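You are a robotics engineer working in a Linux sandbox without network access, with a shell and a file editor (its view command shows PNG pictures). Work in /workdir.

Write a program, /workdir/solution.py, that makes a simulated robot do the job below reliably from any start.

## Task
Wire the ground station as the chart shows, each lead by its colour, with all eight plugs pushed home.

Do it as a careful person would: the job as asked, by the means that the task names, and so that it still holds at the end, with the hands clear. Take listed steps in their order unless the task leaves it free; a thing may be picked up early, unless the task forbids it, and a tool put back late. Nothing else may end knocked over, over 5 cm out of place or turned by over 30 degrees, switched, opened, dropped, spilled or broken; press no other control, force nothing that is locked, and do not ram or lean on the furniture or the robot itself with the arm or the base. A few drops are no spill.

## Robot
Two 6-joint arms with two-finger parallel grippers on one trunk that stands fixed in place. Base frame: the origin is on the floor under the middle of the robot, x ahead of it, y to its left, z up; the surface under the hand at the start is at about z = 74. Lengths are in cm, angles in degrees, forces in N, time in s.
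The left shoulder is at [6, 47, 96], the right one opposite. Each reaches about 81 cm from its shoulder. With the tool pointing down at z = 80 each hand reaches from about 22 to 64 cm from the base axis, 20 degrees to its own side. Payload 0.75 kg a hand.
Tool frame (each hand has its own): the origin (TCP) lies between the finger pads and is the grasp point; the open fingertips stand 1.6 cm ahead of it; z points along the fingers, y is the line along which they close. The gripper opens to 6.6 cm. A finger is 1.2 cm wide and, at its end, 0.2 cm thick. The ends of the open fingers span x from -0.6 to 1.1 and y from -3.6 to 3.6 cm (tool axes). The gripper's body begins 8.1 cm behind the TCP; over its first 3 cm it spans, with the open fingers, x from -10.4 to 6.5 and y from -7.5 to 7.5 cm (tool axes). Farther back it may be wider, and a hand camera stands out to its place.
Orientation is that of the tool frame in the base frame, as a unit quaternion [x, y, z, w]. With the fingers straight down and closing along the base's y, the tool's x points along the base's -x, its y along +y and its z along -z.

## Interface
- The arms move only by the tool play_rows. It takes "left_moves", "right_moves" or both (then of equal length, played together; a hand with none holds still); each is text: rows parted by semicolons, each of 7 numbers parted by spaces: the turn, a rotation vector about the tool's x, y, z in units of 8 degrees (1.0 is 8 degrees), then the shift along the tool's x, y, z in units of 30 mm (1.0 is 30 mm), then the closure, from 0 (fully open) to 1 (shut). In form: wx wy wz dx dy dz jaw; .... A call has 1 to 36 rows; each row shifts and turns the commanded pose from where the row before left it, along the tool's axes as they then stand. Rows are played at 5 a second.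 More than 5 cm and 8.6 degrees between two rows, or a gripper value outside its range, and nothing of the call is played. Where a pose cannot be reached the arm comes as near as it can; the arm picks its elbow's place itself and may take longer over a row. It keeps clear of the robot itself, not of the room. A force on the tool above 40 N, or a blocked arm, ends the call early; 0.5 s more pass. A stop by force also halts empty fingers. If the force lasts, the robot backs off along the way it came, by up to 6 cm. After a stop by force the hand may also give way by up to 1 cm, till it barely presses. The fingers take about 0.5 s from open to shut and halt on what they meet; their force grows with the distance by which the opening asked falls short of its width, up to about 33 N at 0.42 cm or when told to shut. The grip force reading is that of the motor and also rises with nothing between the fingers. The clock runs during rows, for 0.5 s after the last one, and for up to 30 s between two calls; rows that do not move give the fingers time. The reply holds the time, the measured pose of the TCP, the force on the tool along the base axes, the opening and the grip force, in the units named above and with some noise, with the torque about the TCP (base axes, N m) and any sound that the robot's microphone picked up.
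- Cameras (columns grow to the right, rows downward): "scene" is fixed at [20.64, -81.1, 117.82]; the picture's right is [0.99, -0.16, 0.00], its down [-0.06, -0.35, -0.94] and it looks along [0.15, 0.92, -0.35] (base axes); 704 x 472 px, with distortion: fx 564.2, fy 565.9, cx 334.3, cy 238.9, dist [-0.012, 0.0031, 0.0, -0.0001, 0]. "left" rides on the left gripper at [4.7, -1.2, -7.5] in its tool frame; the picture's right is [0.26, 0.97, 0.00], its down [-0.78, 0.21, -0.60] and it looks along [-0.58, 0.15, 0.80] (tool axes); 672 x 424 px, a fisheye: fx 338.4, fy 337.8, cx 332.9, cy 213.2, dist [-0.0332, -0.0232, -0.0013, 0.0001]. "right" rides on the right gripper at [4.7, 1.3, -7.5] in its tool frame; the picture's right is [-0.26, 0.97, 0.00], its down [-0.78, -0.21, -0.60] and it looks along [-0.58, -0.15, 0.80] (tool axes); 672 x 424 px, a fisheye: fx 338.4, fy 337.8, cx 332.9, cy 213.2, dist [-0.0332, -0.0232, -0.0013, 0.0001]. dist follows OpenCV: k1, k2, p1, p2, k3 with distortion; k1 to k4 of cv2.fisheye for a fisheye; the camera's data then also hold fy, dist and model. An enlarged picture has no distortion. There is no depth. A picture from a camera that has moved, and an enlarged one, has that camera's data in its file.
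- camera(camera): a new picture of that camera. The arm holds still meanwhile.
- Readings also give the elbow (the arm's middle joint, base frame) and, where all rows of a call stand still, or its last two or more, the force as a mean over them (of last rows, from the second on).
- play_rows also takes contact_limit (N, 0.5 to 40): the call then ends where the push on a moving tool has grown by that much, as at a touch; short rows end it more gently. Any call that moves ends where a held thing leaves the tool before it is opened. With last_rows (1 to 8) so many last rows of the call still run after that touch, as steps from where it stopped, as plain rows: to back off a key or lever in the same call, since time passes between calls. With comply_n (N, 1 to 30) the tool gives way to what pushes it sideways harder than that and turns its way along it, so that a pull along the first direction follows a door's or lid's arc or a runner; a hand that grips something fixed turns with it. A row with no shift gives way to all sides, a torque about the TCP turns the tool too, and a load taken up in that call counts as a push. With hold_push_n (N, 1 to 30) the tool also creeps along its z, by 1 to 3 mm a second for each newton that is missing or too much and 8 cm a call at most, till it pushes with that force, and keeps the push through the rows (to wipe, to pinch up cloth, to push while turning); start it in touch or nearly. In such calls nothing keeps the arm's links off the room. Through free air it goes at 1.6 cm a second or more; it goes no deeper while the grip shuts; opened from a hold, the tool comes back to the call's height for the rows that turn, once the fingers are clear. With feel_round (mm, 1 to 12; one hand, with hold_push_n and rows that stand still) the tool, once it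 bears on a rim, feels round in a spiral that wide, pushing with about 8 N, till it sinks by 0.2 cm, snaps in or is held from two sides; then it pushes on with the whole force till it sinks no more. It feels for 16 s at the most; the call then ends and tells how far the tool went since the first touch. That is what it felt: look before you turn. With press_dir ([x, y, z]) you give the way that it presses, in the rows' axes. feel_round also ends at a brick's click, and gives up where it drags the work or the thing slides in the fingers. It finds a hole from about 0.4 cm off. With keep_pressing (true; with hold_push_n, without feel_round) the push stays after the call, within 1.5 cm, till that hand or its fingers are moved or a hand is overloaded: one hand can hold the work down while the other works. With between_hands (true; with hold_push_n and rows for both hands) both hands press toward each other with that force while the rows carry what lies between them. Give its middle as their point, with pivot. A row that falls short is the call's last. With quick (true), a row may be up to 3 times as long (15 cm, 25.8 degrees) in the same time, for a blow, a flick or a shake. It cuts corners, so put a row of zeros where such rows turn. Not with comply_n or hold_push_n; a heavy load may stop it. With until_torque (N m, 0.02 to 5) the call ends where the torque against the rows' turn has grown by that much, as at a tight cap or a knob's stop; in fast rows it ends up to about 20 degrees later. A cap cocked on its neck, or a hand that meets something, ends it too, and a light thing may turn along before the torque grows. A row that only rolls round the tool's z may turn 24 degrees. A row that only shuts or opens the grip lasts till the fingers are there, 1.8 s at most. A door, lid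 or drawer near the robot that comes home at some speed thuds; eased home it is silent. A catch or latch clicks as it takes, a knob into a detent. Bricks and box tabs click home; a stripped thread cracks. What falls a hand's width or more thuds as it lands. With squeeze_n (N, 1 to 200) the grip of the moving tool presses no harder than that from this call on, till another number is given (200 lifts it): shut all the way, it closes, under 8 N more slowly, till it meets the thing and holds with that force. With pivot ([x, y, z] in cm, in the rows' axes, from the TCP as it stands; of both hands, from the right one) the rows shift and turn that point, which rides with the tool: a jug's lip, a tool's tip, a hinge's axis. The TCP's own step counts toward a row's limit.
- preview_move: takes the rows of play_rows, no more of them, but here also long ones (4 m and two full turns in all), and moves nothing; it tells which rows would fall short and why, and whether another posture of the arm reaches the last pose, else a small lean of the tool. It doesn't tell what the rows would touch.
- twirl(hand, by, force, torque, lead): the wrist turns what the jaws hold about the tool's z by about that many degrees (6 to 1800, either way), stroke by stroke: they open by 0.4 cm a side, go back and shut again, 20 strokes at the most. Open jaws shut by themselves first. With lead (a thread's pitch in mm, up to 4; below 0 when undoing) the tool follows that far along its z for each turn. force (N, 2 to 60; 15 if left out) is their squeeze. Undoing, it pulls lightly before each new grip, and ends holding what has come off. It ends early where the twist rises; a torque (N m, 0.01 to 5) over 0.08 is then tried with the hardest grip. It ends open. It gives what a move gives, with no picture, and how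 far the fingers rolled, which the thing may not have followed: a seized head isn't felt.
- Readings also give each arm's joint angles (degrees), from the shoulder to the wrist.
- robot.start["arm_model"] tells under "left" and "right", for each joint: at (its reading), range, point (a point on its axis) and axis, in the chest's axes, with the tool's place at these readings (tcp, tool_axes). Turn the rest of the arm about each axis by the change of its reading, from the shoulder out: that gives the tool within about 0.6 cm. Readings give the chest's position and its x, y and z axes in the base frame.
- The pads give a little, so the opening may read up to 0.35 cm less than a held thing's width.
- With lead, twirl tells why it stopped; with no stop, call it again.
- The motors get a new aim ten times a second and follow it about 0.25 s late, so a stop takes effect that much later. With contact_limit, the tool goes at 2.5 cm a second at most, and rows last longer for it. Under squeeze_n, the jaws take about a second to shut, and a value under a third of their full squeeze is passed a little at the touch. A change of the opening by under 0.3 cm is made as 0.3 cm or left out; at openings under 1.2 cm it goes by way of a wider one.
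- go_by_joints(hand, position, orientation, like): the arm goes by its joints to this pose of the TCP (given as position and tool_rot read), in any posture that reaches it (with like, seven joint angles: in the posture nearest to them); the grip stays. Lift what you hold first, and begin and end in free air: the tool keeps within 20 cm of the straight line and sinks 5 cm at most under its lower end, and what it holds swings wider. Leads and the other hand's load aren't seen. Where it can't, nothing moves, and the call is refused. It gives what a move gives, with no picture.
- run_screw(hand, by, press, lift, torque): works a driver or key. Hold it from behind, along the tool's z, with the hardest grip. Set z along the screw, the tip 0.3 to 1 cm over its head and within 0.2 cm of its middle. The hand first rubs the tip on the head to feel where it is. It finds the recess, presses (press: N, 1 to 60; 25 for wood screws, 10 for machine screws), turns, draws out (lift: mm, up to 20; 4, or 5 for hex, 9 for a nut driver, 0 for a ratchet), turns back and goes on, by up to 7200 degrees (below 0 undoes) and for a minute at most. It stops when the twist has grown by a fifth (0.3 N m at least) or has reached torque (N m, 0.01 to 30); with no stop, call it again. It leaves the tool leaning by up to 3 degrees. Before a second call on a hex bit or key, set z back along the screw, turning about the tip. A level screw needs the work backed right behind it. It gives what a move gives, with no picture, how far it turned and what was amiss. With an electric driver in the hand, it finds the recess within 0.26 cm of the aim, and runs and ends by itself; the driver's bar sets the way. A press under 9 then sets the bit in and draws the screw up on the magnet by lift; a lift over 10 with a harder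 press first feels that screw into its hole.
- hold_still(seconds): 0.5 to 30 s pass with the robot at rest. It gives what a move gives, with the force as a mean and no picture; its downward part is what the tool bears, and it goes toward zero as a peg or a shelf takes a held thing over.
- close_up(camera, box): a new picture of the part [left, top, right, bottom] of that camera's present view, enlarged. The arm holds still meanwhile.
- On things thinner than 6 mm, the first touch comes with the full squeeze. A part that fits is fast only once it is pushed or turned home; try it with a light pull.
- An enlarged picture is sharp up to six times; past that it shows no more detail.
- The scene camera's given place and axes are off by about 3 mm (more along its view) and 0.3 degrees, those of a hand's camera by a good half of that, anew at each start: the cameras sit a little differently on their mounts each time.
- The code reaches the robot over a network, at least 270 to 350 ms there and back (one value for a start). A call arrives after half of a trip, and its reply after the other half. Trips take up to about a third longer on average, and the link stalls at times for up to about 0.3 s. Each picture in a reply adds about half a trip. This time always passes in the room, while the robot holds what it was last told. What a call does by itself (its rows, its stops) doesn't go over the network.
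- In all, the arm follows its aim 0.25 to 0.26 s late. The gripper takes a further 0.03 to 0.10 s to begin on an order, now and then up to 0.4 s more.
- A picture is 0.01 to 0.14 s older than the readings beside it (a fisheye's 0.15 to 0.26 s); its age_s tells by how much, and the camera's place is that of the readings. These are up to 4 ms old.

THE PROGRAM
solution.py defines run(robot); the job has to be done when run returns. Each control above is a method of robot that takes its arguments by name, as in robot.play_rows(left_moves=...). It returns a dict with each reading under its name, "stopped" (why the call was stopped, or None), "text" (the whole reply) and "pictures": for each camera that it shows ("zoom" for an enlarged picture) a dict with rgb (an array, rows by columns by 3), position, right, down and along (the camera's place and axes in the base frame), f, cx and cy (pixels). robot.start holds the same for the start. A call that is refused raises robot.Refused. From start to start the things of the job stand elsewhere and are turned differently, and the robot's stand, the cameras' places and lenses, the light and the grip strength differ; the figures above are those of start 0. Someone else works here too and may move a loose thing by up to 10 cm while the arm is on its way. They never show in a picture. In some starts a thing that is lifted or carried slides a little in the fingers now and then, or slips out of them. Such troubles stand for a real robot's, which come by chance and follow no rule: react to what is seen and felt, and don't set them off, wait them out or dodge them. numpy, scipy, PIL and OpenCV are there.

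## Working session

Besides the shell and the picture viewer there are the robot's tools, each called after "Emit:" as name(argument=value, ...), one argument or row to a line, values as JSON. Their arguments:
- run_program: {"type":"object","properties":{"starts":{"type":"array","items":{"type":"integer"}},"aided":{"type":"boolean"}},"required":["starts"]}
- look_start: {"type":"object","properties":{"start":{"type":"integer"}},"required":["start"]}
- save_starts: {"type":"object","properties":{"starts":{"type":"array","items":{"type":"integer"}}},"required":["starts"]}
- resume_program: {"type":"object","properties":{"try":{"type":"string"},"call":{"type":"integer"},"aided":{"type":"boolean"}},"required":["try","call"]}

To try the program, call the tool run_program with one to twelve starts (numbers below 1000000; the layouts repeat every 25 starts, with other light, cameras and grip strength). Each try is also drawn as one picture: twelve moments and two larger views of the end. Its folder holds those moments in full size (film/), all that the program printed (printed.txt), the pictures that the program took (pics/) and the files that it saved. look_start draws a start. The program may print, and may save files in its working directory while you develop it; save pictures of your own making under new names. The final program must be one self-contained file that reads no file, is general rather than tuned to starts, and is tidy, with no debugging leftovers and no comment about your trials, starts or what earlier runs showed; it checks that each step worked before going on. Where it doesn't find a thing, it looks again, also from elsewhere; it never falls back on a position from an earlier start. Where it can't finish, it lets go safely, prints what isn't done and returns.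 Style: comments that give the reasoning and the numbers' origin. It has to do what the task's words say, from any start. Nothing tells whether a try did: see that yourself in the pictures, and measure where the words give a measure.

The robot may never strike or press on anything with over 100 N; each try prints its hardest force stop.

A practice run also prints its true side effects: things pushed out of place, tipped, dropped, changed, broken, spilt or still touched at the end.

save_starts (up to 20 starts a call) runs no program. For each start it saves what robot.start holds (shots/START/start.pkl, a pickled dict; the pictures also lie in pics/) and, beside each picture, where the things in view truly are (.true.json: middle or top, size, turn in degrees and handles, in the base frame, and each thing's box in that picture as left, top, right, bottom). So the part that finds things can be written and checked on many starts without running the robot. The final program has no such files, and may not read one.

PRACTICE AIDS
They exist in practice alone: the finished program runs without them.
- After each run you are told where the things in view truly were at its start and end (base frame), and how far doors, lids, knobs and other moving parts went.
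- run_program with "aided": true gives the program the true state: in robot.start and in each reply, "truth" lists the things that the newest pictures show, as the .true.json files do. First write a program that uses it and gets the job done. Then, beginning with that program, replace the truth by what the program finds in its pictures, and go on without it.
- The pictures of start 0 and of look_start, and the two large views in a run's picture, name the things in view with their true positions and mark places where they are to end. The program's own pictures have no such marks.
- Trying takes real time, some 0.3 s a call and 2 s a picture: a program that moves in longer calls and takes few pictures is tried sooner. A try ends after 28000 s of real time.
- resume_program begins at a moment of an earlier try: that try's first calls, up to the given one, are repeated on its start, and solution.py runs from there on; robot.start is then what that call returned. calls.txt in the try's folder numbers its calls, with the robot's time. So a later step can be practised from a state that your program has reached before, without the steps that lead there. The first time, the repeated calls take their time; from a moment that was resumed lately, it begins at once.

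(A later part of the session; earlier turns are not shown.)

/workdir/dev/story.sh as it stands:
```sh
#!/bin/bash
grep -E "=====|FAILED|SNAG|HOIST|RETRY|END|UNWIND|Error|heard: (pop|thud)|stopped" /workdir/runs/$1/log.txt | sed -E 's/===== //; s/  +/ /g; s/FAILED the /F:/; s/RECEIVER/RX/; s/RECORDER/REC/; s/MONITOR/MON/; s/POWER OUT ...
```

Emit:
run_program(
  starts=[200,221,208,224,207,213,211,216,202,209,214,220],
)

```text
start 200: the program ran to its end; ended at 2201 s after 1111 calls; force stops 5, the hardest at 40 N; side effects: none; picture: runs/027_start200/film.png
truly, at the start (base frame, cm): power lead middle [30.9, -4.9, 74.3]; power plug middle [40.1, 2.8, 74.7], turned -68.0 degrees; power plug middle [42.8, -3.8, 74.7], turned -68.0 degrees; power lead middle [34.1, 20.7, 74.3]; power plug middle [45.6, 24.3, 74.7], turned -90.0 degrees; power plug middle [45.5, 17.1, 74.7], turned -90.0 degrees; video lead middle [34.8, -17.4, 74.3]; video plug middle [45.4, -11.1, 74.7], turned -76.0 degrees; video plug middle [47.1, -18.1, 74.7], turned -76.0 degrees; video lead middle [27.2, -22.3, 74.4]; video plug middle [39.5, -22.4, 74.7], turned -107.0 degrees; video plug middle [37.4, -29.3, 74.7], turned -107.0 degrees; propeller carton middle [42.0, 36.0, 74.9], turned -6.0 degrees; wiring chart middle [72.3, 5.7, 87.3], turned -84.0 degrees
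truly, at the end (base frame, cm): power lead middle [38.1, 7.5, 76.1]; power plug middle [49.3, 11.6, 78.4], turned -90.0 degrees; power plug middle [49.2, 4.2, 78.4], turned -90.0 degrees; power lead middle [41.2, 4.0, 77.3]; power plug middle [49.0, -8.5, 78.5], turned -91.0 degrees; power plug middle [49.3, 16.3, 78.4], turned -88.0 degrees; video lead middle [48.0, -15.1, 78.5]; video plug middle [49.4, -0.7, 78.4], turned -88.0 degrees; video plug middle [49.5, -22.2, 78.4], turned -95.0 degrees; video lead middle [38.2, -20.6, 76.3]; video plug middle [49.5, -14.6, 78.4], turned -90.0 degrees; video plug middle [49.5, -27.0, 78.4], turned -90.0 degrees; propeller carton middle [42.0, 36.0, 74.9], turned -6.0 degrees; brown pizza-style box right front ear middle [32.6, 46.4, 74.1], turned to -0.0 degrees (shut 90.0, open 0.0); brown pizza-style box right side middle [41.8, 46.4, 74.1], turned to 0.0 degrees (shut 90.0, open 0.0); brown pizza-style box wall top middle [30.0, 57.5, 74.1], turned to -0.0 degrees (shut 90.0, open 0.0)
truly, parts that move: brown pizza-style box right front ear turns from 90 (shut) to 0 (open) degrees: -0 at the start, -0 to -0 on the way, -0 at the end; brown pizza-style box right side turns from 90 (shut) to 0 (open) degrees: 0 at the start, 0 to 0 on the way, 0 at the end; brown pizza-style box wall top turns from 90 (shut) to 0 (open) degrees: -0 at the start, -0 to -0 on the way, -0 at the end; brown pizza-style box right back ear turns from 90 (shut) to 0 (open) degrees: 0 at the start, 0 to 0 on the way, 0 at the end

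start 221: the program ran to its end; ended at 1540 s after 740 calls; force stops 2, the hardest at 40 N; side effects: none; picture: runs/027_start221/film.png
truly, at the start (base frame, cm): power lead middle [30.2, 5.2, 74.4]; power plug middle [42.7, 8.4, 74.7], turned -93.0 degrees; power plug middle [40.5, 2.5, 74.7], turned -80.0 degrees; power lead middle [27.5, 13.6, 74.3]; power plug middle [37.8, 19.8, 74.7], turned -76.0 degrees; power plug middle [39.5, 12.8, 74.7], turned -76.0 degrees; video lead middle [31.8, -3.5, 74.4]; video plug middle [43.4, -5.1, 74.7], turned -116.0 degrees; video plug middle [41.2, -12.0, 74.7], turned -118.0 degrees; video lead middle [34.0, -26.1, 74.3]; video plug middle [44.2, -19.2, 74.7], turned -73.0 degrees; video plug middle [46.3, -26.1, 74.7], turned -73.0 degrees; propeller carton middle [42.0, 36.0, 74.9], turned -6.0 degrees; brown pizza-style box right front ear middle [32.6, 46.4, 74.1], turned to -0.0 degrees (shut 90.0, open 0.0); brown pizza-style box right side middle [41.8, 46.4, 74.1], turned to 0.0 degrees (shut 90.0, open 0.0)
truly, at the end (base frame, cm): power lead middle [47.8, 5.7, 78.0]; power plug middle [49.3, 11.6, 78.5], turned 158.0 degrees; power plug middle [49.3, 4.2, 78.4], turned 90.0 degrees; power lead middle [43.1, 4.1, 77.6]; power plug middle [49.2, 16.4, 78.5], turned -91.0 degrees; power plug middle [49.1, -8.6, 78.4], turned -91.0 degrees; video lead middle [42.5, -9.1, 77.7]; video plug middle [49.4, -0.6, 78.4], turned -90.0 degrees; video plug middle [49.5, -22.2, 78.4], turned -91.0 degrees; video lead middle [38.2, -20.9, 76.1]; video plug middle [49.5, -14.6, 78.4], turned -90.0 degrees; video plug middle [49.5, -27.0, 78.4], turned -90.0 degrees; propeller carton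 middle [42.0, 36.0, 74.9], turned -6.0 degrees; brown pizza-style box right front ear middle [32.6, 46.4, 74.1], turned to -0.0 degrees (shut 90.0, open 0.0); brown pizza-style box right side middle [41.8, 46.4, 74.1], turned to 0.0 degrees (shut 90.0, open 0.0); brown pizza-style box wall top middle [30.0, 57.5, 74.1], turned to -0.0 degrees (shut 90.0, open 0.0)
truly, parts that move: brown pizza-style box right front ear turns from 90 (shut) to 0 (open) degrees: -0 at the start, -0 to -0 on the way, -0 at the end; brown pizza-style box right side turns from 90 (shut) to 0 (open) degrees: 0 at the start, 0 to 0 on the way, 0 at the end; brown pizza-style box wall top turns from 90 (shut) to 0 (open) degrees: -0 at the start, -0 to -0 on the way, -0 at the end; brown pizza-style box right back ear turns from 90 (shut) to 0 (open) degrees: 0 at the start, 0 to 0 on the way, 0 at the end

start 208: the program ran to its end; ended at 594 s after 308 calls; force stops 0; side effects: none; picture: runs/027_start208/film.png
truly, at the start (base frame, cm): power lead middle [29.2, -2.9, 74.3]; power plug middle [38.4, 4.8, 74.7], turned -67.0 degrees; power plug middle [41.2, -1.8, 74.7], turned -67.0 degrees; power lead middle [31.0, 12.0, 74.3]; power plug middle [39.1, 20.9, 74.7], turned -60.0 degrees; power plug middle [42.7, 14.7, 74.7], turned -60.0 degrees; video lead middle [28.3, -13.8, 74.3]; video plug middle [38.1, -6.4, 74.7], turned -70.0 degrees; video plug middle [40.5, -13.2, 74.7], turned -70.0 degrees; video lead middle [26.1, -26.3, 74.3]; video plug middle [37.9, -23.3, 74.7], turned -93.0 degrees; video plug middle [37.6, -30.5, 74.7], turned -93.0 degrees; propeller carton middle [37.0, 36.0, 74.9], turned -6.0 degrees; wiring chart middle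 [72.0, 4.7, 87.3], turned -91.0 degrees
truly, at the end (base frame, cm): power lead middle [33.1, 7.6, 76.3]; power plug middle [44.3, 11.6, 78.4], turned -90.0 degrees; power plug middle [44.3, 4.2, 78.4], turned -90.0 degrees; power lead middle [34.7, 3.9, 76.9]; power plug middle [44.3, 16.4, 78.5], turned -90.0 degrees; power plug middle [44.3, -8.6, 78.4], turned -90.0 degrees; video lead middle [36.2, -11.3, 77.0]; video plug middle [44.5, -22.2, 78.4], turned -90.0 degrees; video plug middle [44.5, -0.6, 78.4], turned -90.0 degrees; video lead middle [33.2, -20.6, 76.2]; video plug middle [44.5, -14.6, 78.4], turned -90.0 degrees; video plug middle [44.5, -27.0, 78.4], turned -90.0 degrees; propeller carton middle [37.0, 36.0, 74.9], turned -6.0 degrees; brown pizza-style box right front ear middle [27.6, 46.4, 74.1], turned to -0.0 degrees (shut 90.0, open 0.0); brown pizza-style box right side middle [36.8, 46.4, 74.1], turned to 0.0 degrees (shut 90.0, open 0.0); brown pizza-style box right back ear middle [45.9, 46.5, 74.1], turned to 0.0 degrees (shut 90.0, open 0.0)
truly, parts that move: brown pizza-style box right front ear turns from 90 (shut) to 0 (open) degrees: -0 at the start, -0 to -0 on the way, -0 at the end; brown pizza-style box right side turns from 90 (shut) to 0 (open) degrees: 0 at the start, 0 to 0 on the way, 0 at the end; brown pizza-style box right back ear turns from 90 (shut) to 0 (open) degrees: 0 at the start, 0 to 0 on the way, 0 at the end

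start 224: the program ran to its end; ended at 1985 s after 905 calls; force stops 1, the hardest at 40 N; side effects: none; picture: runs/027_start224/film.png
truly, at the start (base frame, cm): power lead middle [31.5, 7.1, 74.3]; power plug middle [42.9, 3.7, 74.7], turned -123.0 degrees; power plug middle [39.0, -2.3, 74.7], turned -123.0 degrees; power lead middle [26.5, 10.2, 74.4]; power plug middle [37.3, 16.1, 74.7], turned -76.0 degrees; power plug middle [38.2, 9.0, 74.7], turned -79.0 degrees; video lead middle [33.1, -9.5, 74.3]; video plug middle [45.2, -11.0, 74.7], turned -114.0 degrees; video plug middle [42.3, -17.6, 74.7], turned -114.0 degrees; video lead middle [28.8, -18.9, 74.3]; video plug middle [40.4, -22.9, 74.7], turned -126.0 degrees; video plug middle [36.2, -28.7, 74.7], turned -126.0 degrees; propeller carton middle [42.0, 36.0, 74.9], turned -6.0 degrees; brown pizza-style box right front ear middle [32.6, 46.4, 74.1], turned to -0.0 degrees (shut 90.0, open 0.0); brown pizza-style box right side middle [41.8, 46.4, 74.1], turned to 0.0 degrees (shut 90.0, open 0.0); wiring chart middle [77.1, -9.5, 87.3], turned -98.0 degrees
truly, at the end (base frame, cm): power lead middle [39.1, 4.7, 77.3]; power plug middle [49.3, 4.2, 78.4], turned 11.0 degrees; power plug middle [49.2, 11.6, 78.3], turned 172.0 degrees; power lead middle [39.8, 4.0, 76.4]; power plug middle [49.2, 16.4, 78.4], turned -90.0 degrees; video lead middle [35.8, -21.8, 75.4]; video plug middle [44.2, -16.3, 74.7], turned -86.0 degrees; video plug middle [49.5, -22.2, 78.4], turned -90.0 degrees; video lead middle [38.5, -21.6, 75.9]; video plug middle [49.5, -14.6, 78.4], turned -90.0 degrees; video plug middle [49.5, -27.0, 78.4], turned -90.0 degrees; propeller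 carton middle [42.0, 36.0, 74.9], turned -6.0 degrees; brown pizza-style box right front ear middle [32.6, 46.4, 74.1], turned to -0.0 degrees (shut 90.0, open 0.0); brown pizza-style box right side middle [41.8, 46.4, 74.1], turned to 0.0 degrees (shut 90.0, open 0.0); brown pizza-style box wall top middle [30.0, 57.5, 74.1], turned to -0.0 degrees (shut 90.0, open 0.0); brown pizza-style box front wall middle [32.8, 57.5, 74.1], turned to -0.0 degrees (shut 90.0, open 0.0)
truly, parts that move: brown pizza-style box right front ear turns from 90 (shut) to 0 (open) degrees: -0 at the start, -0 to -0 on the way, -0 at the end; brown pizza-style box right side turns from 90 (shut) to 0 (open) degrees: 0 at the start, 0 to 0 on the way, 0 at the end; brown pizza-style box wall top turns from 90 (shut) to 0 (open) degrees: -0 at the start, -0 to -0 on the way, -0 at the end; brown pizza-style box right back ear turns from 90 (shut) to 0 (open) degrees: 0 at the start, 0 to 0 on the way, 0 at the end; brown pizza-style box front wall turns from 90 (shut) to 0 (open) degrees: -0 at the start, -0 to -0 on the way, -0 at the end; brown pizza-style box right lid wing turns from 90 (shut) to 0 (open) degrees: 0 at the start, 0 to 0 on the way, 0 at the end
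Not done: the yellow plug is not home in RECEIVER AV OUT.

start 207: the program ran to its end; ended at 1340 s after 660 calls; force stops 3, the hardest at 40 N; side effects: none; picture: runs/027_start207/film.png
truly, at the start (base frame, cm): power lead middle [36.3, -13.4, 74.4]; power plug middle [45.8, -6.1, 74.7], turned -68.0 degrees; power plug middle [47.6, -11.2, 74.7], turned -61.0 degrees; power lead middle [34.5, 7.5, 74.3]; power plug middle [46.4, 5.1, 74.7], turned -118.0 degrees; power plug middle [42.9, -1.2, 74.7], turned -119.0 degrees; video lead middle [39.0, -19.5, 74.4]; video plug middle [52.0, -19.7, 74.7], turned -102.0 degrees; video plug middle [48.2, -26.2, 74.7], turned -102.0 degrees; video lead middle [31.2, -39.4, 74.3]; video plug middle [39.8, -30.7, 74.7], turned -62.0 degrees; video plug middle [43.2, -37.0, 74.7], turned -62.0 degrees; propeller carton middle [47.0, 26.0, 74.9], turned -6.0 degrees; brown pizza-style box right front ear middle [37.6, 36.4, 74.1], turned to -0.0 degrees (shut 90.0, open 0.0); brown pizza-style box right side middle [46.8, 36.4, 74.1], turned to 0.0 degrees (shut 90.0, open 0.0)
truly, at the end (base frame, cm): power lead middle [46.6, -8.2, 76.3]; power plug middle [54.2, 1.5, 78.4], turned -87.0 degrees; power plug middle [54.2, -5.9, 78.4], turned -88.0 degrees; power lead middle [44.9, -5.5, 76.1]; power plug middle [54.3, 6.4, 78.4], turned -89.0 degrees; power plug middle [54.3, -18.6, 78.4], turned -90.0 degrees; video lead middle [46.2, -19.2, 76.9]; video plug middle [54.5, -10.6, 78.4], turned -90.0 degrees; video plug middle [54.5, -32.2, 78.4], turned -90.0 degrees; video lead middle [43.2, -31.0, 76.3]; video plug middle [54.5, -24.6, 78.4], turned -90.0 degrees; video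 plug middle [54.5, -37.0, 78.4], turned -90.0 degrees; brown pizza-style box right front ear middle [37.6, 36.4, 74.1], turned to -0.0 degrees (shut 90.0, open 0.0); brown pizza-style box inner wall middle [32.3, 47.5, 74.1], turned to -0.0 degrees (shut 90.0, open 0.0); brown pizza-style box wall top middle [35.0, 47.5, 74.1], turned to -0.0 degrees (shut 90.0, open 0.0); brown pizza-style box front wall middle [37.8, 47.5, 74.1], turned to -0.0 degrees (shut 90.0, open 0.0)
truly, parts that move: brown pizza-style box right front ear turns from 90 (shut) to 0 (open) degrees: -0 at the start, -0 to -0 on the way, -0 at the end; brown pizza-style box right side turns from 90 (shut) to 0 (open) degrees: 0 at the start, 0 to 0 on the way, 0 at the end; brown pizza-style box inner wall turns from 90 (shut) to 0 (open) degrees: -0 at the start, -0 to -0 on the way, -0 at the end; brown pizza-style box wall top turns from 90 (shut) to 0 (open) degrees: -0 at the start, -0 to -0 on the way, -0 at the end; brown pizza-style box front wall turns from 90 (shut) to 0 (open) degrees: -0 at the start, -0 to -0 on the way, -0 at the end; brown pizza-style box right back ear turns from 90 (shut) to 0 (open) degrees: 0 at the start, 0 to 0 on the way, 0 at the end; brown pizza-style box right lid wing turns from 90 (shut) to 0 (open) degrees: 0 at the start, 0 to 0 on the way, 0 at the end

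start 213: the program ran to its end; ended at 690 s after 345 calls; force stops 0; side effects: none; picture: runs/027_start213/film.png
truly, at the start (base frame, cm): power lead middle [28.2, -0.6, 74.3]; power plug middle [40.2, 0.1, 74.7], turned -104.0 degrees; power plug middle [38.4, -6.8, 74.7], turned -104.0 degrees; power lead middle [36.3, 18.7, 74.3]; power plug middle [47.7, 14.7, 74.7], turned -127.0 degrees; power plug middle [43.4, 8.9, 74.7], turned -127.0 degrees; video lead middle [30.6, -19.3, 74.3]; video plug middle [41.0, -12.9, 74.7], turned -75.0 degrees; video plug middle [42.8, -19.9, 74.7], turned -76.0 degrees; video lead middle [32.5, -37.6, 74.3]; video plug middle [40.9, -28.7, 74.7], turned -60.0 degrees; video plug middle [44.5, -34.9, 74.7], turned -61.0 degrees; propeller carton middle [42.0, 31.0, 74.9], turned -6.0 degrees
truly, at the end (base frame, cm): power lead middle [39.1, 0.0, 76.7]; power plug middle [49.3, 6.6, 78.4], turned -90.0 degrees; power plug middle [49.3, -0.8, 78.4], turned -90.0 degrees; power lead middle [39.8, -1.2, 76.5]; power plug middle [49.3, 11.4, 78.4], turned -89.0 degrees; power plug middle [49.3, -13.6, 78.4], turned -90.0 degrees; video lead middle [40.7, -16.5, 76.7]; video plug middle [49.5, -27.2, 78.4], turned -90.0 degrees; video plug middle [49.5, -5.6, 78.4], turned -89.0 degrees; video lead middle [38.2, -26.1, 76.3]; video plug middle [49.5, -19.6, 78.4], turned -90.0 degrees; video plug middle [49.4, -32.0, 78.4], turned -90.0 degrees; brown pizza-style box right front ear middle [32.6, 41.4, 74.1], turned to -0.0 degrees (shut 90.0, open 0.0); propeller carton middle [42.0, 31.0, 74.9], turned -6.0 degrees; brown pizza-style box right side middle [41.8, 41.4, 74.1], turned to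 0.0 degrees (shut 90.0, open 0.0); brown pizza-style box front wall middle [32.8, 52.5, 74.1], turned to -0.0 degrees (shut 90.0, open 0.0)
truly, parts that move: brown pizza-style box right front ear turns from 90 (shut) to 0 (open) degrees: -0 at the start, -0 to -0 on the way, -0 at the end; brown pizza-style box right side turns from 90 (shut) to 0 (open) degrees: 0 at the start, 0 to 0 on the way, 0 at the end; brown pizza-style box wall top turns from 90 (shut) to 0 (open) degrees: -0 at the start, -0 to -0 on the way, -0 at the end; brown pizza-style box right back ear turns from 90 (shut) to 0 (open) degrees: 0 at the start, 0 to 0 on the way, 0 at the end; brown pizza-style box right lid wing turns from 90 (shut) to 0 (open) degrees: 0 at the start, 0 to 0 on the way, 0 at the end; brown pizza-style box front wall turns from 90 (shut) to 0 (open) degrees: -0 at the start, -0 to -0 on the way, -0 at the end

start 211: the program ran to its end; ended at 699 s after 361 calls; force stops 0; side effects: none; picture: runs/027_start211/film.png
truly, at the start (base frame, cm): power lead middle [29.4, 9.3, 74.3]; power plug middle [41.2, 7.3, 74.7], turned -117.0 degrees; power plug middle [38.0, 0.8, 74.7], turned -117.0 degrees; power lead middle [35.7, 19.6, 74.3]; power plug middle [47.8, 18.6, 74.7], turned -112.0 degrees; power plug middle [45.0, 11.9, 74.7], turned -112.0 degrees; video lead middle [29.6, -5.2, 74.3]; video plug middle [41.8, -6.5, 74.7], turned -113.0 degrees; video plug middle [39.0, -13.1, 74.7], turned -113.0 degrees; video lead middle [35.5, -16.3, 74.3]; video plug middle [47.5, -20.0, 74.7], turned -130.0 degrees; video plug middle [42.9, -25.6, 74.7], turned -130.0 degrees; propeller carton middle [42.0, 36.0, 74.9], turned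 -6.0 degrees; wiring chart middle [71.6, 3.7, 87.3], turned -92.0 degrees
truly, at the end (base frame, cm): power lead middle [38.1, 7.5, 76.3]; power plug middle [49.3, 11.6, 78.4], turned -90.0 degrees; power plug middle [49.3, 4.2, 78.4], turned -90.0 degrees; power lead middle [39.8, 3.9, 76.5]; power plug middle [49.3, 16.4, 78.5], turned -90.0 degrees; power plug middle [49.2, -8.5, 78.4], turned -92.0 degrees; video lead middle [41.2, -11.3, 76.8]; video plug middle [49.5, -22.2, 78.4], turned -91.0 degrees; video plug middle [49.5, -0.6, 78.4], turned -89.0 degrees; video lead middle [38.3, -21.8, 76.1]; video plug middle [49.5, -14.6, 78.4], turned -90.0 degrees; video plug middle [49.4, -27.0, 78.4], turned -90.0 degrees; propeller carton middle [42.0, 36.0, 74.9], turned -6.0 degrees; brown pizza-style box right side middle [41.8, 46.4, 74.1], turned to 0.0 degrees (shut 90.0, open 0.0); brown pizza-style box wall top middle [30.0, 57.5, 74.1], turned to -0.0 degrees (shut 90.0, open 0.0); brown pizza-style box front wall middle [32.8, 57.5, 74.1], turned to -0.0 degrees (shut 90.0, open 0.0)
truly, parts that move: brown pizza-style box right front ear turns from 90 (shut) to 0 (open) degrees: -0 at the start, -0 to -0 on the way, -0 at the end; brown pizza-style box right side turns from 90 (shut) to 0 (open) degrees: 0 at the start, 0 to 0 on the way, 0 at the end; brown pizza-style box wall top turns from 90 (shut) to 0 (open) degrees: -0 at the start, -0 to -0 on the way, -0 at the end; brown pizza-style box right back ear turns from 90 (shut) to 0 (open) degrees: 0 at the start, 0 to 0 on the way, 0 at the end; brown pizza-style box front wall turns from 90 (shut) to 0 (open) degrees: -0 at the start, -0 to -0 on the way, -0 at the end

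start 216: the program ran to its end; ended at 1190 s after 569 calls; force stops 1, the hardest at 40 N; side effects: none; picture: runs/027_start216/film.png
truly, at the start (base frame, cm): power lead middle [28.8, 4.0, 74.4]; power plug middle [40.5, 4.0, 74.7], turned -108.0 degrees; power plug middle [38.9, -3.0, 74.7], turned -109.0 degrees; power lead middle [35.7, 8.2, 74.3]; power plug middle [43.5, 17.4, 74.7], turned -57.0 degrees; power plug middle [47.3, 11.3, 74.7], turned -58.0 degrees; video lead middle [27.5, -15.3, 74.3]; video plug middle [38.1, -9.2, 74.7], turned -77.0 degrees; video plug middle [39.7, -16.3, 74.7], turned -78.0 degrees; video lead middle [27.3, -25.8, 74.3]; video plug middle [38.9, -22.0, 74.7], turned -89.0 degrees; video plug middle [39.0, -29.2, 74.7], turned -89.0 degrees; propeller carton middle [42.0, 36.0, 74.9], turned -6.0 degrees; brown pizza-style box right front ear middle [32.6, 46.4, 74.1], turned to -0.0 degrees (shut 90.0, open 0.0); brown pizza-style box right side middle [41.8, 46.4, 74.1], turned to 0.0 degrees (shut 90.0, open 0.0)
truly, at the end (base frame, cm): power lead middle [38.3, 6.3, 76.2]; power plug middle [49.3, 11.6, 78.5], turned -90.0 degrees; power plug middle [49.3, 4.2, 78.4], turned -90.0 degrees; power lead middle [42.9, 3.8, 76.7]; power plug middle [49.2, 16.4, 78.5], turned -89.0 degrees; power plug middle [49.3, -8.6, 78.4], turned -86.0 degrees; video lead middle [41.1, -11.3, 76.9]; video plug middle [49.5, -22.2, 78.4], turned -90.0 degrees; video plug middle [49.5, -0.6, 78.4], turned -90.0 degrees; video lead middle [38.9, -19.6, 75.8]; video plug middle [49.5, -27.0, 78.4], turned -91.0 degrees; propeller carton middle [42.0, 36.0, 74.9], turned -6.0 degrees; brown pizza-style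 box right front ear middle [32.6, 46.4, 74.1], turned to -0.0 degrees (shut 90.0, open 0.0); brown pizza-style box right side middle [41.8, 46.4, 74.1], turned to 0.0 degrees (shut 90.0, open 0.0); brown pizza-style box wall top middle [30.0, 57.5, 74.1], turned to -0.0 degrees (shut 90.0, open 0.0); brown pizza-style box front wall middle [32.8, 57.5, 74.1], turned to -0.0 degrees (shut 90.0, open 0.0)
truly, parts that move: brown pizza-style box right front ear turns from 90 (shut) to 0 (open) degrees: -0 at the start, -0 to -0 on the way, -0 at the end; brown pizza-style box right side turns from 90 (shut) to 0 (open) degrees: 0 at the start, 0 to 0 on the way, 0 at the end; brown pizza-style box wall top turns from 90 (shut) to 0 (open) degrees: -0 at the start, -0 to -0 on the way, -0 at the end; brown pizza-style box right back ear turns from 90 (shut) to 0 (open) degrees: 0 at the start, 0 to 0 on the way, 0 at the end; brown pizza-style box front wall turns from 90 (shut) to 0 (open) degrees: -0 at the start, -0 to -0 on the way, -0 at the end; brown pizza-style box right lid wing turns from 90 (shut) to 0 (open) degrees: 0 at the start, 0 to 0 on the way, 0 at the end; brown pizza-style box inner wall turns from 90 (shut) to 0 (open) degrees: -0 at the start, -0 to -0 on the way, -0 at the end

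start 202: the program ran to its end; ended at 794 s after 393 calls; force stops 1, the hardest at 40 N; side effects: none; picture: runs/027_start202/film.png
truly, at the start (base frame, cm): power lead middle [32.1, 6.3, 74.3]; power plug middle [43.8, 3.6, 74.7], turned -120.0 degrees; power plug middle [40.1, -2.7, 74.7], turned -121.0 degrees; power lead middle [33.7, 14.7, 74.4]; power plug middle [45.3, 17.3, 74.7], turned -91.0 degrees; power plug middle [45.1, 11.0, 74.7], turned -94.0 degrees; video lead middle [29.0, -12.9, 74.3]; video plug middle [39.8, -7.2, 74.7], turned -79.0 degrees; video plug middle [41.2, -14.3, 74.7], turned -79.0 degrees; video lead middle [31.9, -21.1, 74.3]; video plug middle [43.7, -17.7, 74.7], turned -92.0 degrees; video plug middle [43.5, -24.9, 74.7], turned -92.0 degrees; propeller carton middle [42.0, 36.0, 74.9], turned -6.0 degrees
truly, at the end (base frame, cm): power lead middle [38.1, 7.6, 76.3]; power plug middle [49.3, 11.6, 78.5], turned -91.0 degrees; power plug middle [49.3, 4.2, 78.4], turned -90.0 degrees; power lead middle [39.9, 3.7, 76.3]; power plug middle [49.3, 16.4, 78.4], turned -90.0 degrees; power plug middle [49.2, -8.6, 78.4], turned -91.0 degrees; video lead middle [39.2, -11.4, 76.4]; video plug middle [49.5, -0.6, 78.4], turned -90.0 degrees; video plug middle [49.5, -22.2, 78.4], turned -90.0 degrees; video lead middle [38.2, -20.9, 76.2]; video plug middle [49.5, -14.6, 78.4], turned -90.0 degrees; video plug middle [49.5, -27.0, 78.4], turned -90.0 degrees; propeller carton middle [42.0, 36.0, 74.9], turned -6.0 degrees; brown pizza-style box right lid wing middle [59.7, 47.5, 74.1], turned to 0.0 degrees (shut 90.0, open 0.0); brown pizza-style box lid middle [59.5, 57.5, 74.1], turned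 to -0.0 degrees (shut 90.0, open 0.0)
truly, parts that move: brown pizza-style box right front ear turns from 90 (shut) to 0 (open) degrees: -0 at the start, -0 to -0 on the way, -0 at the end; brown pizza-style box right side turns from 90 (shut) to 0 (open) degrees: 0 at the start, 0 to 0 on the way, 0 at the end; brown pizza-style box wall top turns from 90 (shut) to 0 (open) degrees: -0 at the start, -0 to -0 on the way, -0 at the end; brown pizza-style box right back ear turns from 90 (shut) to 0 (open) degrees: 0 at the start, 0 to 0 on the way, 0 at the end; brown pizza-style box right lid wing turns from 90 (shut) to 0 (open) degrees: 0 at the start, 0 to 0 on the way, 0 at the end; brown pizza-style box lid turns from 90 (shut) to 0 (open) degrees: -0 at the start, -0 to -0 on the way, -0 at the end

start 209: the program ran to its end; ended at 606 s after 324 calls; force stops 0; side effects: none; picture: runs/027_start209/film.png
truly, at the start (base frame, cm): power lead middle [28.8, -6.8, 74.3]; power plug middle [40.0, -2.5, 74.7], turned -86.0 degrees; power plug middle [40.5, -9.7, 74.7], turned -86.0 degrees; power lead middle [27.9, -4.0, 74.4]; power plug middle [38.8, 1.0, 74.7], turned -83.0 degrees; power plug middle [39.8, -6.1, 74.7], turned -83.0 degrees; video lead middle [28.6, -25.5, 74.3]; video plug middle [39.4, -20.2, 74.7], turned -76.0 degrees; video plug middle [40.9, -26.6, 74.7], turned -80.0 degrees; video lead middle [29.0, -38.1, 74.3]; video plug middle [40.5, -35.3, 74.7], turned -89.0 degrees; video plug middle [40.9, -40.6, 74.7], turned -90.0 degrees; propeller carton middle [42.0, 26.0, 74.9], turned -6.0 degrees; brown pizza-style box right front ear middle [32.6, 36.4, 74.1], turned to -0.0 degrees (shut 90.0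, open 0.0); brown pizza-style box right side middle [41.8, 36.4, 74.1], turned to 0.0 degrees (shut 90.0, open 0.0); brown pizza-style box right back ear middle [50.9, 36.5, 74.1], turned to 0.0 degrees (shut 90.0, open 0.0)
truly, at the end (base frame, cm): power lead middle [38.1, -1.6, 76.2]; power plug middle [49.3, 1.6, 78.4], turned -90.0 degrees; power plug middle [49.3, -5.8, 78.4], turned -91.0 degrees; power lead middle [39.7, -6.0, 76.7]; power plug middle [49.2, 6.4, 78.4], turned -89.0 degrees; power plug middle [49.3, -18.6, 78.4], turned -90.0 degrees; video lead middle [41.2, -21.3, 76.8]; video plug middle [49.5, -32.2, 78.4], turned -90.0 degrees; video plug middle [49.5, -10.6, 78.4], turned -90.0 degrees; video lead middle [38.2, -30.6, 76.3]; video plug middle [49.5, -24.6, 78.4], turned -90.0 degrees; video plug middle [49.5, -37.0, 78.4], turned -90.0 degrees; brown pizza-style box right front ear middle [32.6, 36.4, 74.1], turned to -0.0 degrees (shut 90.0, open 0.0); brown pizza-style box right side middle [41.8, 36.4, 74.1], turned to 0.0 degrees (shut 90.0, open 0.0); brown pizza-style box wall top middle [30.0, 47.5, 74.1], turned to -0.0 degrees (shut 90.0, open 0.0); brown pizza-style box front wall middle [32.8, 47.5, 74.1], turned to -0.0 degrees (shut 90.0, open 0.0)
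truly, parts that move: brown pizza-style box right front ear turns from 90 (shut) to 0 (open) degrees: -0 at the start, -0 to -0 on the way, -0 at the end; brown pizza-style box right side turns from 90 (shut) to 0 (open) degrees: 0 at the start, 0 to 0 on the way, 0 at the end; brown pizza-style box right back ear turns from 90 (shut) to 0 (open) degrees: 0 at the start, 0 to 0 on the way, 0 at the end; brown pizza-style box wall top turns from 90 (shut) to 0 (open) degrees: -0 at the start, -0 to -0 on the way, -0 at the end; brown pizza-style box inner wall turns from 90 (shut) to 0 (open) degrees: -0 at the start, -0 to -0 on the way, -0 at the end; brown pizza-style box front wall turns from 90 (shut) to 0 (open) degrees: -0 at the start, -0 to -0 on the way, -0 at the end; brown pizza-style box right lid wing turns from 90 (shut) to 0 (open) degrees: 0 at the start, 0 to 0 on the way, 0 at the end

start 214: the program ran to its end; ended at 745 s after 363 calls; force stops 0; side effects: none; picture: runs/027_start214/film.png
truly, at the start (base frame, cm): power lead middle [31.8, -7.3, 76.4]; power plug middle [39.5, 0.3, 74.7], turned -79.0 degrees; power plug middle [43.8, -5.2, 74.9], turned 11.0 degrees; power lead middle [29.0, 5.8, 74.3]; power plug middle [38.5, 13.3, 74.7], turned -69.0 degrees; power plug middle [41.0, 6.6, 74.7], turned -69.0 degrees; video lead middle [32.8, -12.9, 74.3]; video plug middle [45.6, -12.0, 74.7], turned -96.0 degrees; video plug middle [42.9, -18.2, 74.7], turned -101.0 degrees; video lead middle [29.4, -29.6, 74.3]; video plug middle [40.8, -24.8, 74.7], turned -84.0 degrees; video plug middle [41.5, -32.0, 74.7], turned -84.0 degrees; propeller carton middle [42.0, 31.0, 74.9], turned -6.0 degrees; brown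 pizza-style box right front ear middle [32.6, 41.4, 74.1], turned to -0.0 degrees (shut 90.0, open 0.0); brown pizza-style box right side middle [41.8, 41.4, 74.1], turned to 0.0 degrees (shut 90.0, open 0.0)
truly, at the end (base frame, cm): power lead middle [38.1, 2.9, 76.3]; power plug middle [49.3, 6.6, 78.4], turned -90.0 degrees; power plug middle [49.3, -0.8, 78.4], turned -90.0 degrees; power lead middle [39.8, -1.1, 76.4]; power plug middle [49.2, 11.4, 78.5], turned -90.0 degrees; power plug middle [49.3, -13.6, 78.4], turned -91.0 degrees; video lead middle [41.2, -16.4, 76.9]; video plug middle [49.5, -27.2, 78.4], turned -90.0 degrees; video plug middle [49.5, -5.6, 78.4], turned -89.0 degrees; video lead middle [38.2, -26.0, 76.2]; video plug middle [49.5, -19.6, 78.4], turned -90.0 degrees; video plug middle [49.5, -32.0, 78.4], turned -90.0 degrees; brown pizza-style box right front ear middle [32.6, 41.4, 74.1], turned to -0.0 degrees (shut 90.0, open 0.0); propeller carton middle [42.0, 31.0, 74.9], turned -6.0 degrees; brown pizza-style box right side middle [41.8, 41.4, 74.1], turned to 0.0 degrees (shut 90.0, open 0.0); brown pizza-style box wall top middle [30.0, 52.5, 74.1], turned to -0.0 degrees (shut 90.0, open 0.0)
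truly, parts that move: brown pizza-style box right front ear turns from 90 (shut) to 0 (open) degrees: -0 at the start, -0 to -0 on the way, -0 at the end; brown pizza-style box right side turns from 90 (shut) to 0 (open) degrees: 0 at the start, 0 to 0 on the way, 0 at the end; brown pizza-style box wall top turns from 90 (shut) to 0 (open) degrees: -0 at the start, -0 to -0 on the way, -0 at the end; brown pizza-style box right back ear turns from 90 (shut) to 0 (open) degrees: 0 at the start, 0 to 0 on the way, 0 at the end; brown pizza-style box right lid wing turns from 90 (shut) to 0 (open) degrees: 0 at the start, 0 to 0 on the way, 0 at the end

start 220: the program ran to its end; ended at 825 s after 412 calls; force stops 0; side effects: none; picture: runs/027_start220/film.png
truly, at the start (base frame, cm): power lead middle [30.6, 1.7, 74.3]; power plug middle [42.6, 3.0, 74.7], turned -101.0 degrees; power plug middle [41.2, -4.1, 74.7], turned -101.0 degrees; power lead middle [27.0, 13.7, 74.3]; power plug middle [38.9, 15.9, 74.7], turned -97.0 degrees; power plug middle [38.0, 8.7, 74.7], turned -97.0 degrees; video lead middle [31.9, -15.6, 74.3]; video plug middle [43.0, -10.5, 74.7], turned -82.0 degrees; video plug middle [44.0, -17.6, 74.7], turned -82.0 degrees; video lead middle [34.6, -32.1, 74.3]; video plug middle [42.4, -22.7, 74.7], turned -57.0 degrees; video plug middle [46.4, -28.7, 74.7], turned -57.0 degrees; propeller carton middle [42.0, 36.0, 74.9], turned -6.0 degrees; brown pizza-style box right front ear middle [32.6, 46.4, 74.1], turned to -0.0 degrees (shut 90.0, open 0.0); brown pizza-style box right side middle [41.8, 46.4, 74.1], turned to 0.0 degrees (shut 90.0, open 0.0)
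truly, at the end (base frame, cm): power lead middle [38.1, 7.4, 76.3]; power plug middle [49.2, 11.6, 78.5], turned -91.0 degrees; power plug middle [49.3, 4.2, 78.4], turned -91.0 degrees; power lead middle [40.4, 6.2, 77.1]; power plug middle [49.2, 16.4, 78.5], turned -90.0 degrees; power plug middle [49.1, -8.5, 78.4], turned -93.0 degrees; video lead middle [41.2, -11.4, 77.0]; video plug middle [49.5, -22.2, 78.4], turned -91.0 degrees; video plug middle [49.5, -0.6, 78.4], turned -89.0 degrees; video lead middle [38.2, -20.6, 76.2]; video plug middle [49.5, -14.6, 78.4], turned -90.0 degrees; video plug middle [49.5, -27.0, 78.4], turned -90.0 degrees; propeller carton middle [42.0, 36.0, 74.9], turned -6.0 degrees; brown pizza-style box right side middle [41.8, 46.4, 74.1], turned to 0.0 degrees (shut 90.0, open 0.0); brown pizza-style box right back ear middle [50.9, 46.5, 74.1], turned to 0.0 degrees (shut 90.0, open 0.0); brown pizza-style box middle [41.8, 57.5, 74.1], turned -90.0 degrees
truly, parts that move: brown pizza-style box right front ear turns from 90 (shut) to 0 (open) degrees: -0 at the start, -0 to -0 on the way, -0 at the end; brown pizza-style box right side turns from 90 (shut) to 0 (open) degrees: 0 at the start, 0 to 0 on the way, 0 at the end; brown pizza-style box wall top turns from 90 (shut) to 0 (open) degrees: -0 at the start, -0 to -0 on the way, -0 at the end; brown pizza-style box right back ear turns from 90 (shut) to 0 (open) degrees: 0 at the start, 0 to 0 on the way, 0 at the end; brown pizza-style box right lid wing turns from 90 (shut) to 0 (open) degrees: 0 at the start, 0 to 0 on the way, 0 at the end
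```

```bash
cd /workdir; for s in 200 221 224 207 216; do echo "--- $s"; dev/story.sh 027_start$s; done
```

```text
--- 200
[3] black [-4.9 22.1] L25 P A;[38] red [-10.5 8.2] L25 P B;[70] red [-7.2 2. ] L25 RX DC IN;[101] yellow [ -3.7 -12.8] R25 [-17. -6.];[116] yellow [-6.1 -6.2] R25 RX AV OUT;[150] white [-12.7 -17.2] R25 MON AV IN;[184] yellow [-7.2 5. ] R25 REC AV IN;[204] F:plug does not go in;[212] yellow [-8.2 3.8] R15 REC AV IN;[244] STOP force;[253] yellow REC AV IN R15 RECORDER AV IN;[289] white [-12.9 -23.5] R25 REC AV OUT;[321] black [-4.9 29.5] L25 [-17. 4.5];[336] black [-15.3 6.7] L25 [-19. 4.5];[350] black [-17.8 6.9] L35 MON DC IN;[362] F:socket is not where it should be;[370] black [-17.6 6.9] L25 [-19. 3.];[384] black [-16.3 6.1] L35 MON DC IN;[410] STOP blocked;[411] RETRY;[430] STOP blocked;[431] RETRY;[450] STOP blocked;[451] RETRY;[472] STOP blocked;[473] RETRY;[496] STOP blocked;[497] RETRY;[501] F:plug does not go in;[509] black [-16.1 6.3] R0 [-19. 3.];[523] thud;[524] black [-14. 6.6] L35 MON DC IN;[553] STOP blocked;[554] RETRY;[575] STOP blocked;[576] RETRY;[598] STOP blocked;[599] RETRY;[620] STOP blocked;[621] RETRY;[643] STOP blocked;[644] RETRY;[648] F:plug does not go in;[656] black [-13.8 6.8] L25 [-19. 4.5];[670] black [-15.4 7.4] L25 [-19. 4.5];[684] black [-17.2 7.3] L35 MON DC IN;[710] STOP blocked;[711] RETRY;[731] STOP force;[732] RETRY;[753] STOP blocked;[754] RETRY;[775] STOP blocked;[776] RETRY;[797] STOP blocked;[798] RETRY;[802] F:plug does not go in;[810] black [-17.1 7.4] L25 [-19. 3.];[824] black [-16. 5.5] L35 MON DC IN;[850] STOP force;[851] RETRY;[871] STOP blocked;[872] RETRY;[893] STOP force;[894] RETRY;[916] STOP blocked;[917] RETRY;[939] STOP blocked;[940] RETRY;[944] F:plug does not go in;[952] black [-15.8 5.4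] R0 [-19. 3.];[966] thud;[967] black [-12.2 6.1] L25 [-17. 4.5];[982] black [-14.4 7.8] L25 [-17. 4.5];[996] black [-15. 7.4] L35 MON DC IN;[1018] RETRY;[1035] STOP blocked;[1036] RETRY;[1057] STOP blocked;[1058] RETRY;[1079] snap | STOP force;[1111] END 8;
--- 221
[3] white [ -4.5 -21.2] R15 REC AV OUT;[37] yellow [-9.5 -6.6] R25 [-15. 0.];[51] white [ -6.4 -13.9] R25 MON AV IN;[87] yellow [-15.1 -0.4] R25 REC AV IN;[121] black [-11.1 17.8] L25 [-17. 4.5];[138] red [-8. 13.7] L25 P B;[170] red [-9.7 2.7] R25 RX DC IN;[202] yellow [-7. 0.7] R35 RX AV OUT;[204] F:moved;[207] black [-15.9 4.1] R15 MON DC IN;[239] red RX DC IN R25 [-15. 10.5];[248] pop;[270] red [-8.8 13.2] L25 RX DC IN;[304] black [-12. 24.6] L25 P A;[306] F:moved;[306] yellow [-8.8 11.9] R25 RX AV OUT;[311] SNAG RX DC IN 0.0 0.75;[320] F:drag;[324] yellow [-7.6 7.4] L35 RX AV OUT;[329] SNAG RX DC IN 0.0 1.94;[331] F:fingers missed the plug;[334] yellow [-7.7 7.4] L25 RX AV OUT;[338] SNAG RX DC IN 0.0 1.66;[338] FAILED a cord stays over the plug;[341] red RX DC IN L25 [-13. 9.];[349] pop;[358] yellow [-9.9 8.3] R15 RX AV OUT;[391] red [-13.6 11.5] L25 RX DC IN;[394] F:moved;[401] red P B L25 [-7. 18.];[410] pop;[412] HOIST [-12. 8. 41.];[421] black [-10.8 14.7] L25 [-13. 21.];[435] red [-15.7 6.9] R25 RX DC IN;[461] STOP force;[462] RETRY;[482] STOP force;[491] red RX DC IN R25 RECEIVER DC IN;[507] F:socket is not where it should be;[515] red [-11.3 9.1] L35 RX DC IN;[522] F:fingers missed the plug;[525] red [-11.9 8.9] L15 RX DC IN;[549] RETRY;[562] RETRY;[573] RETRY;[574] F:plug does not go in;[582] red [-17.1 9. ] R15 RX DC IN;[599] F:plug sits badly in the fingers;[607] red [-13.5 7.7] R35 RX DC IN;[642] red [-13.8 18.8] L25 P B;[645] F:moved;[645] red [-14.4 17.8] L15 P B;[678] black [-14.5 24.1] L15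 P A;[740] END 8;
--- 224
[16] red [-11.5 3.3] L25 [-7. 4.5];[23] HOIST [-8. 18. 41.];[43] yellow [ -8.5 -12. ] R35 RX AV OUT;[87] red [-8.5 14.7] L25 [-9. 10.5];[95] HOIST [-16. 24. 41.];[106] white [-10.2 -17.2] R25 MON AV IN;[117] F:plug sits badly in the fingers;[137] red [-22.2 18.6] L0 [-7. 18.];[145] HOIST [-8. 28. 41.];[152] STOP force;[152] FAILED STOP force;[155] STOP blocked;[158] STOP blocked;[159] thud;[161] UNWIND;[176] white [-11.3 -16.3] R15 MON AV IN;[220] white [-14.5 -23.2] R25 REC AV OUT;[266] black [-12.6 14. ] R35 MON DC IN;[300] black MON DC IN R35 [-11. 7.5];[311] pop;[332] yellow RX AV OUT R35 [-11. -4.5];[343] pop;[345] HOIST [ -8. -16. 41.];[359] yellow [-12.4 -9.8] R25 REC AV IN;[363] SNAG MON AV IN 0.0 1.54;[371] F:drag;[384] yellow [-11.4 -6.3] R15 REC AV IN;[429] black [-12.5 9.4] R25 MON DC IN;[474] yellow REC AV IN R15 [-13. -25.5];[485] pop;[487] HOIST [-12. -16. 41.];[507] black [-13.3 20.4] L25 [-9. 4.5];[532] yellow [-12.8 -25.1] R15 [ -7. -16.5];[539] HOIST [-16. -4. 41.];[558] yellow [ -7.2 -16.5] R25 [ -7. -25.5];[565] HOIST [-8. -8. 41.];[586] red [-16.8 11.1] L25 P B;[620] black MON DC IN R25 [-7. 1.5];[632] pop;[634] HOIST [-16. -10. 41.];[654] black [-10.2 11.4] L25 P A;[666] F:drag;[668] black [-8.2 7.7] L15 P A;[700] red [-4.9 9.7] L25 RX DC IN;[730] black [-6.5 2.5] R25 MON DC IN;[733] F:moved;[733] black [-3.4 1.6] L35 MON DC IN;[764] yellow [ -7.1 -25.5] R15 REC AV IN;[820] yellow [ -6.5 -10.8] R25 RX AV OUT;[823] F:moved;[834] yellow [ -6.5 -10.9] R15 RX AV OUT;[837] F:moved;[848] yellow [ -6.6 -10.9] R35 RX AV OUT;[851] F:moved;[862] yellow [ -6.5 -10.9] R25 RX AV OUT;[865] F:moved;[905] END 7;
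--- 207
[5] black [-9.2 20.3] L25 P A;[39] black [-12.5 14. ] R25 [-15. 4.5];[54] red [-9.8 9.1] R35 P B;[87] red [-7.8 3.8] R25 RX DC IN;[118] yellow [ -7.6 -10.6] R0 [-11. -6.];[120] F:moved;[120] white [-15.8 -15.4] R15 [-21. -12.];[134] yellow [ -7.2 -10.2] R25 REC AV IN;[179] yellow REC AV IN R25 [ -7. -18.];[190] pop;[193] HOIST [-12. -6. 41.];[202] black [-13.8 4.3] R25 MON DC IN;[206] SNAG RX DC IN 0.30 0.83;[214] F:drag;[216] black [-9. 1.9] R15 MON DC IN;[220] SNAG RX DC IN 0.39 0.61;[222] STOP force;[222] FAILED STOP force;[225] black [-9.1 2. ] R35 MON DC IN;[237] F:socket is not where it should be;[241] pop;[249] red RX DC IN R25 RECEIVER DC IN;[255] F:socket is empty;[279] yellow [-3.6 0.1] R25 RX AV OUT;[315] yellow RX AV OUT R25 [-19. 4.5];[326] pop;[336] red [-3.7 3.2] R35 RX DC IN;[338] F:moved;[341] red [-6.7 2.7] R15 RX DC IN;[372] yellow [-19.5 7.1] R25 RX AV OUT;[374] F:moved;[374] yellow [-17. 7.7] R15 RX AV OUT;[401] STOP force;[402] RETRY;[423] snap | STOP force;[431] black [-7.5 -0.8] R15 MON DC IN;[435] SNAG RX AV OUT 0.0 1.13;[435] FAILED a cord stays over the plug;[438] yellow RX AV OUT R15 [-11. -9.];[448] pop;[457] black [-6.8 -0.9] R25 MON DC IN;[461] SNAG RX DC IN 0.21 0.44;[469] F:drag;[471] yellow [-16.8 -3.5] R15 RX AV OUT;[505] black [-10.5 -3.1] R35 MON DC IN;[507] F:moved;[507] black [-8.5 -0.8] R25 MON DC IN;[538] yellow [ -6.9 -19.8] R25 REC AV IN;[572] white [-12.5 -21.2] R15 REC AV OUT;[603] white [-20.1 -11.7] R15 MON AV IN;[660] END 8;
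--- 216
[3] black [-3.1 16.5] L35 [-15. 6.];[32] red [-10.8 7.1] L25 P B;[65] black [-9.3 11.4] L25 [-19. 3.];[79] red [-11.6 2.5] L25 [-7. 9.];[93] yellow [-11.4 -11. ] R25 RX AV OUT;[127] white [-11.8 -16.6] R15 MON AV IN;[159] white [-11. -23.5] R25 REC AV OUT;[189] yellow [-11.3 -3.4] R15 REC AV IN;[220] black [-11.5 10.8] R25 MON DC IN;[253] red [-7. 9.1] L25 RX DC IN;[256] F:moved;[256] yellow RX AV OUT R25 [-7. 3.];[266] pop;[288] yellow REC AV IN R15 [ -9. -25.5];[300] pop;[302] HOIST [ -8. -16. 41.];[311] red P B L25 [-7. 27.];[324] pop;[326] HOIST [-16. 14. 41.];[335] red [-13.6 13.9] L15 RX DC IN;[361] STOP force;[362] RETRY;[398] black [-13.4 18.9] L25 P A;[430] red [-6.6 26.6] L25 P B;[466] yellow [-13.4 -14.9] R15 RX AV OUT;[499] yellow [-11.2 -21. ] R25 REC AV IN;[503] SNAG REC AV OUT 0.0 0.76;[511] F:drag;[513] yellow [-10.9 -18.3] R15 REC AV IN;[569] END 8;
```

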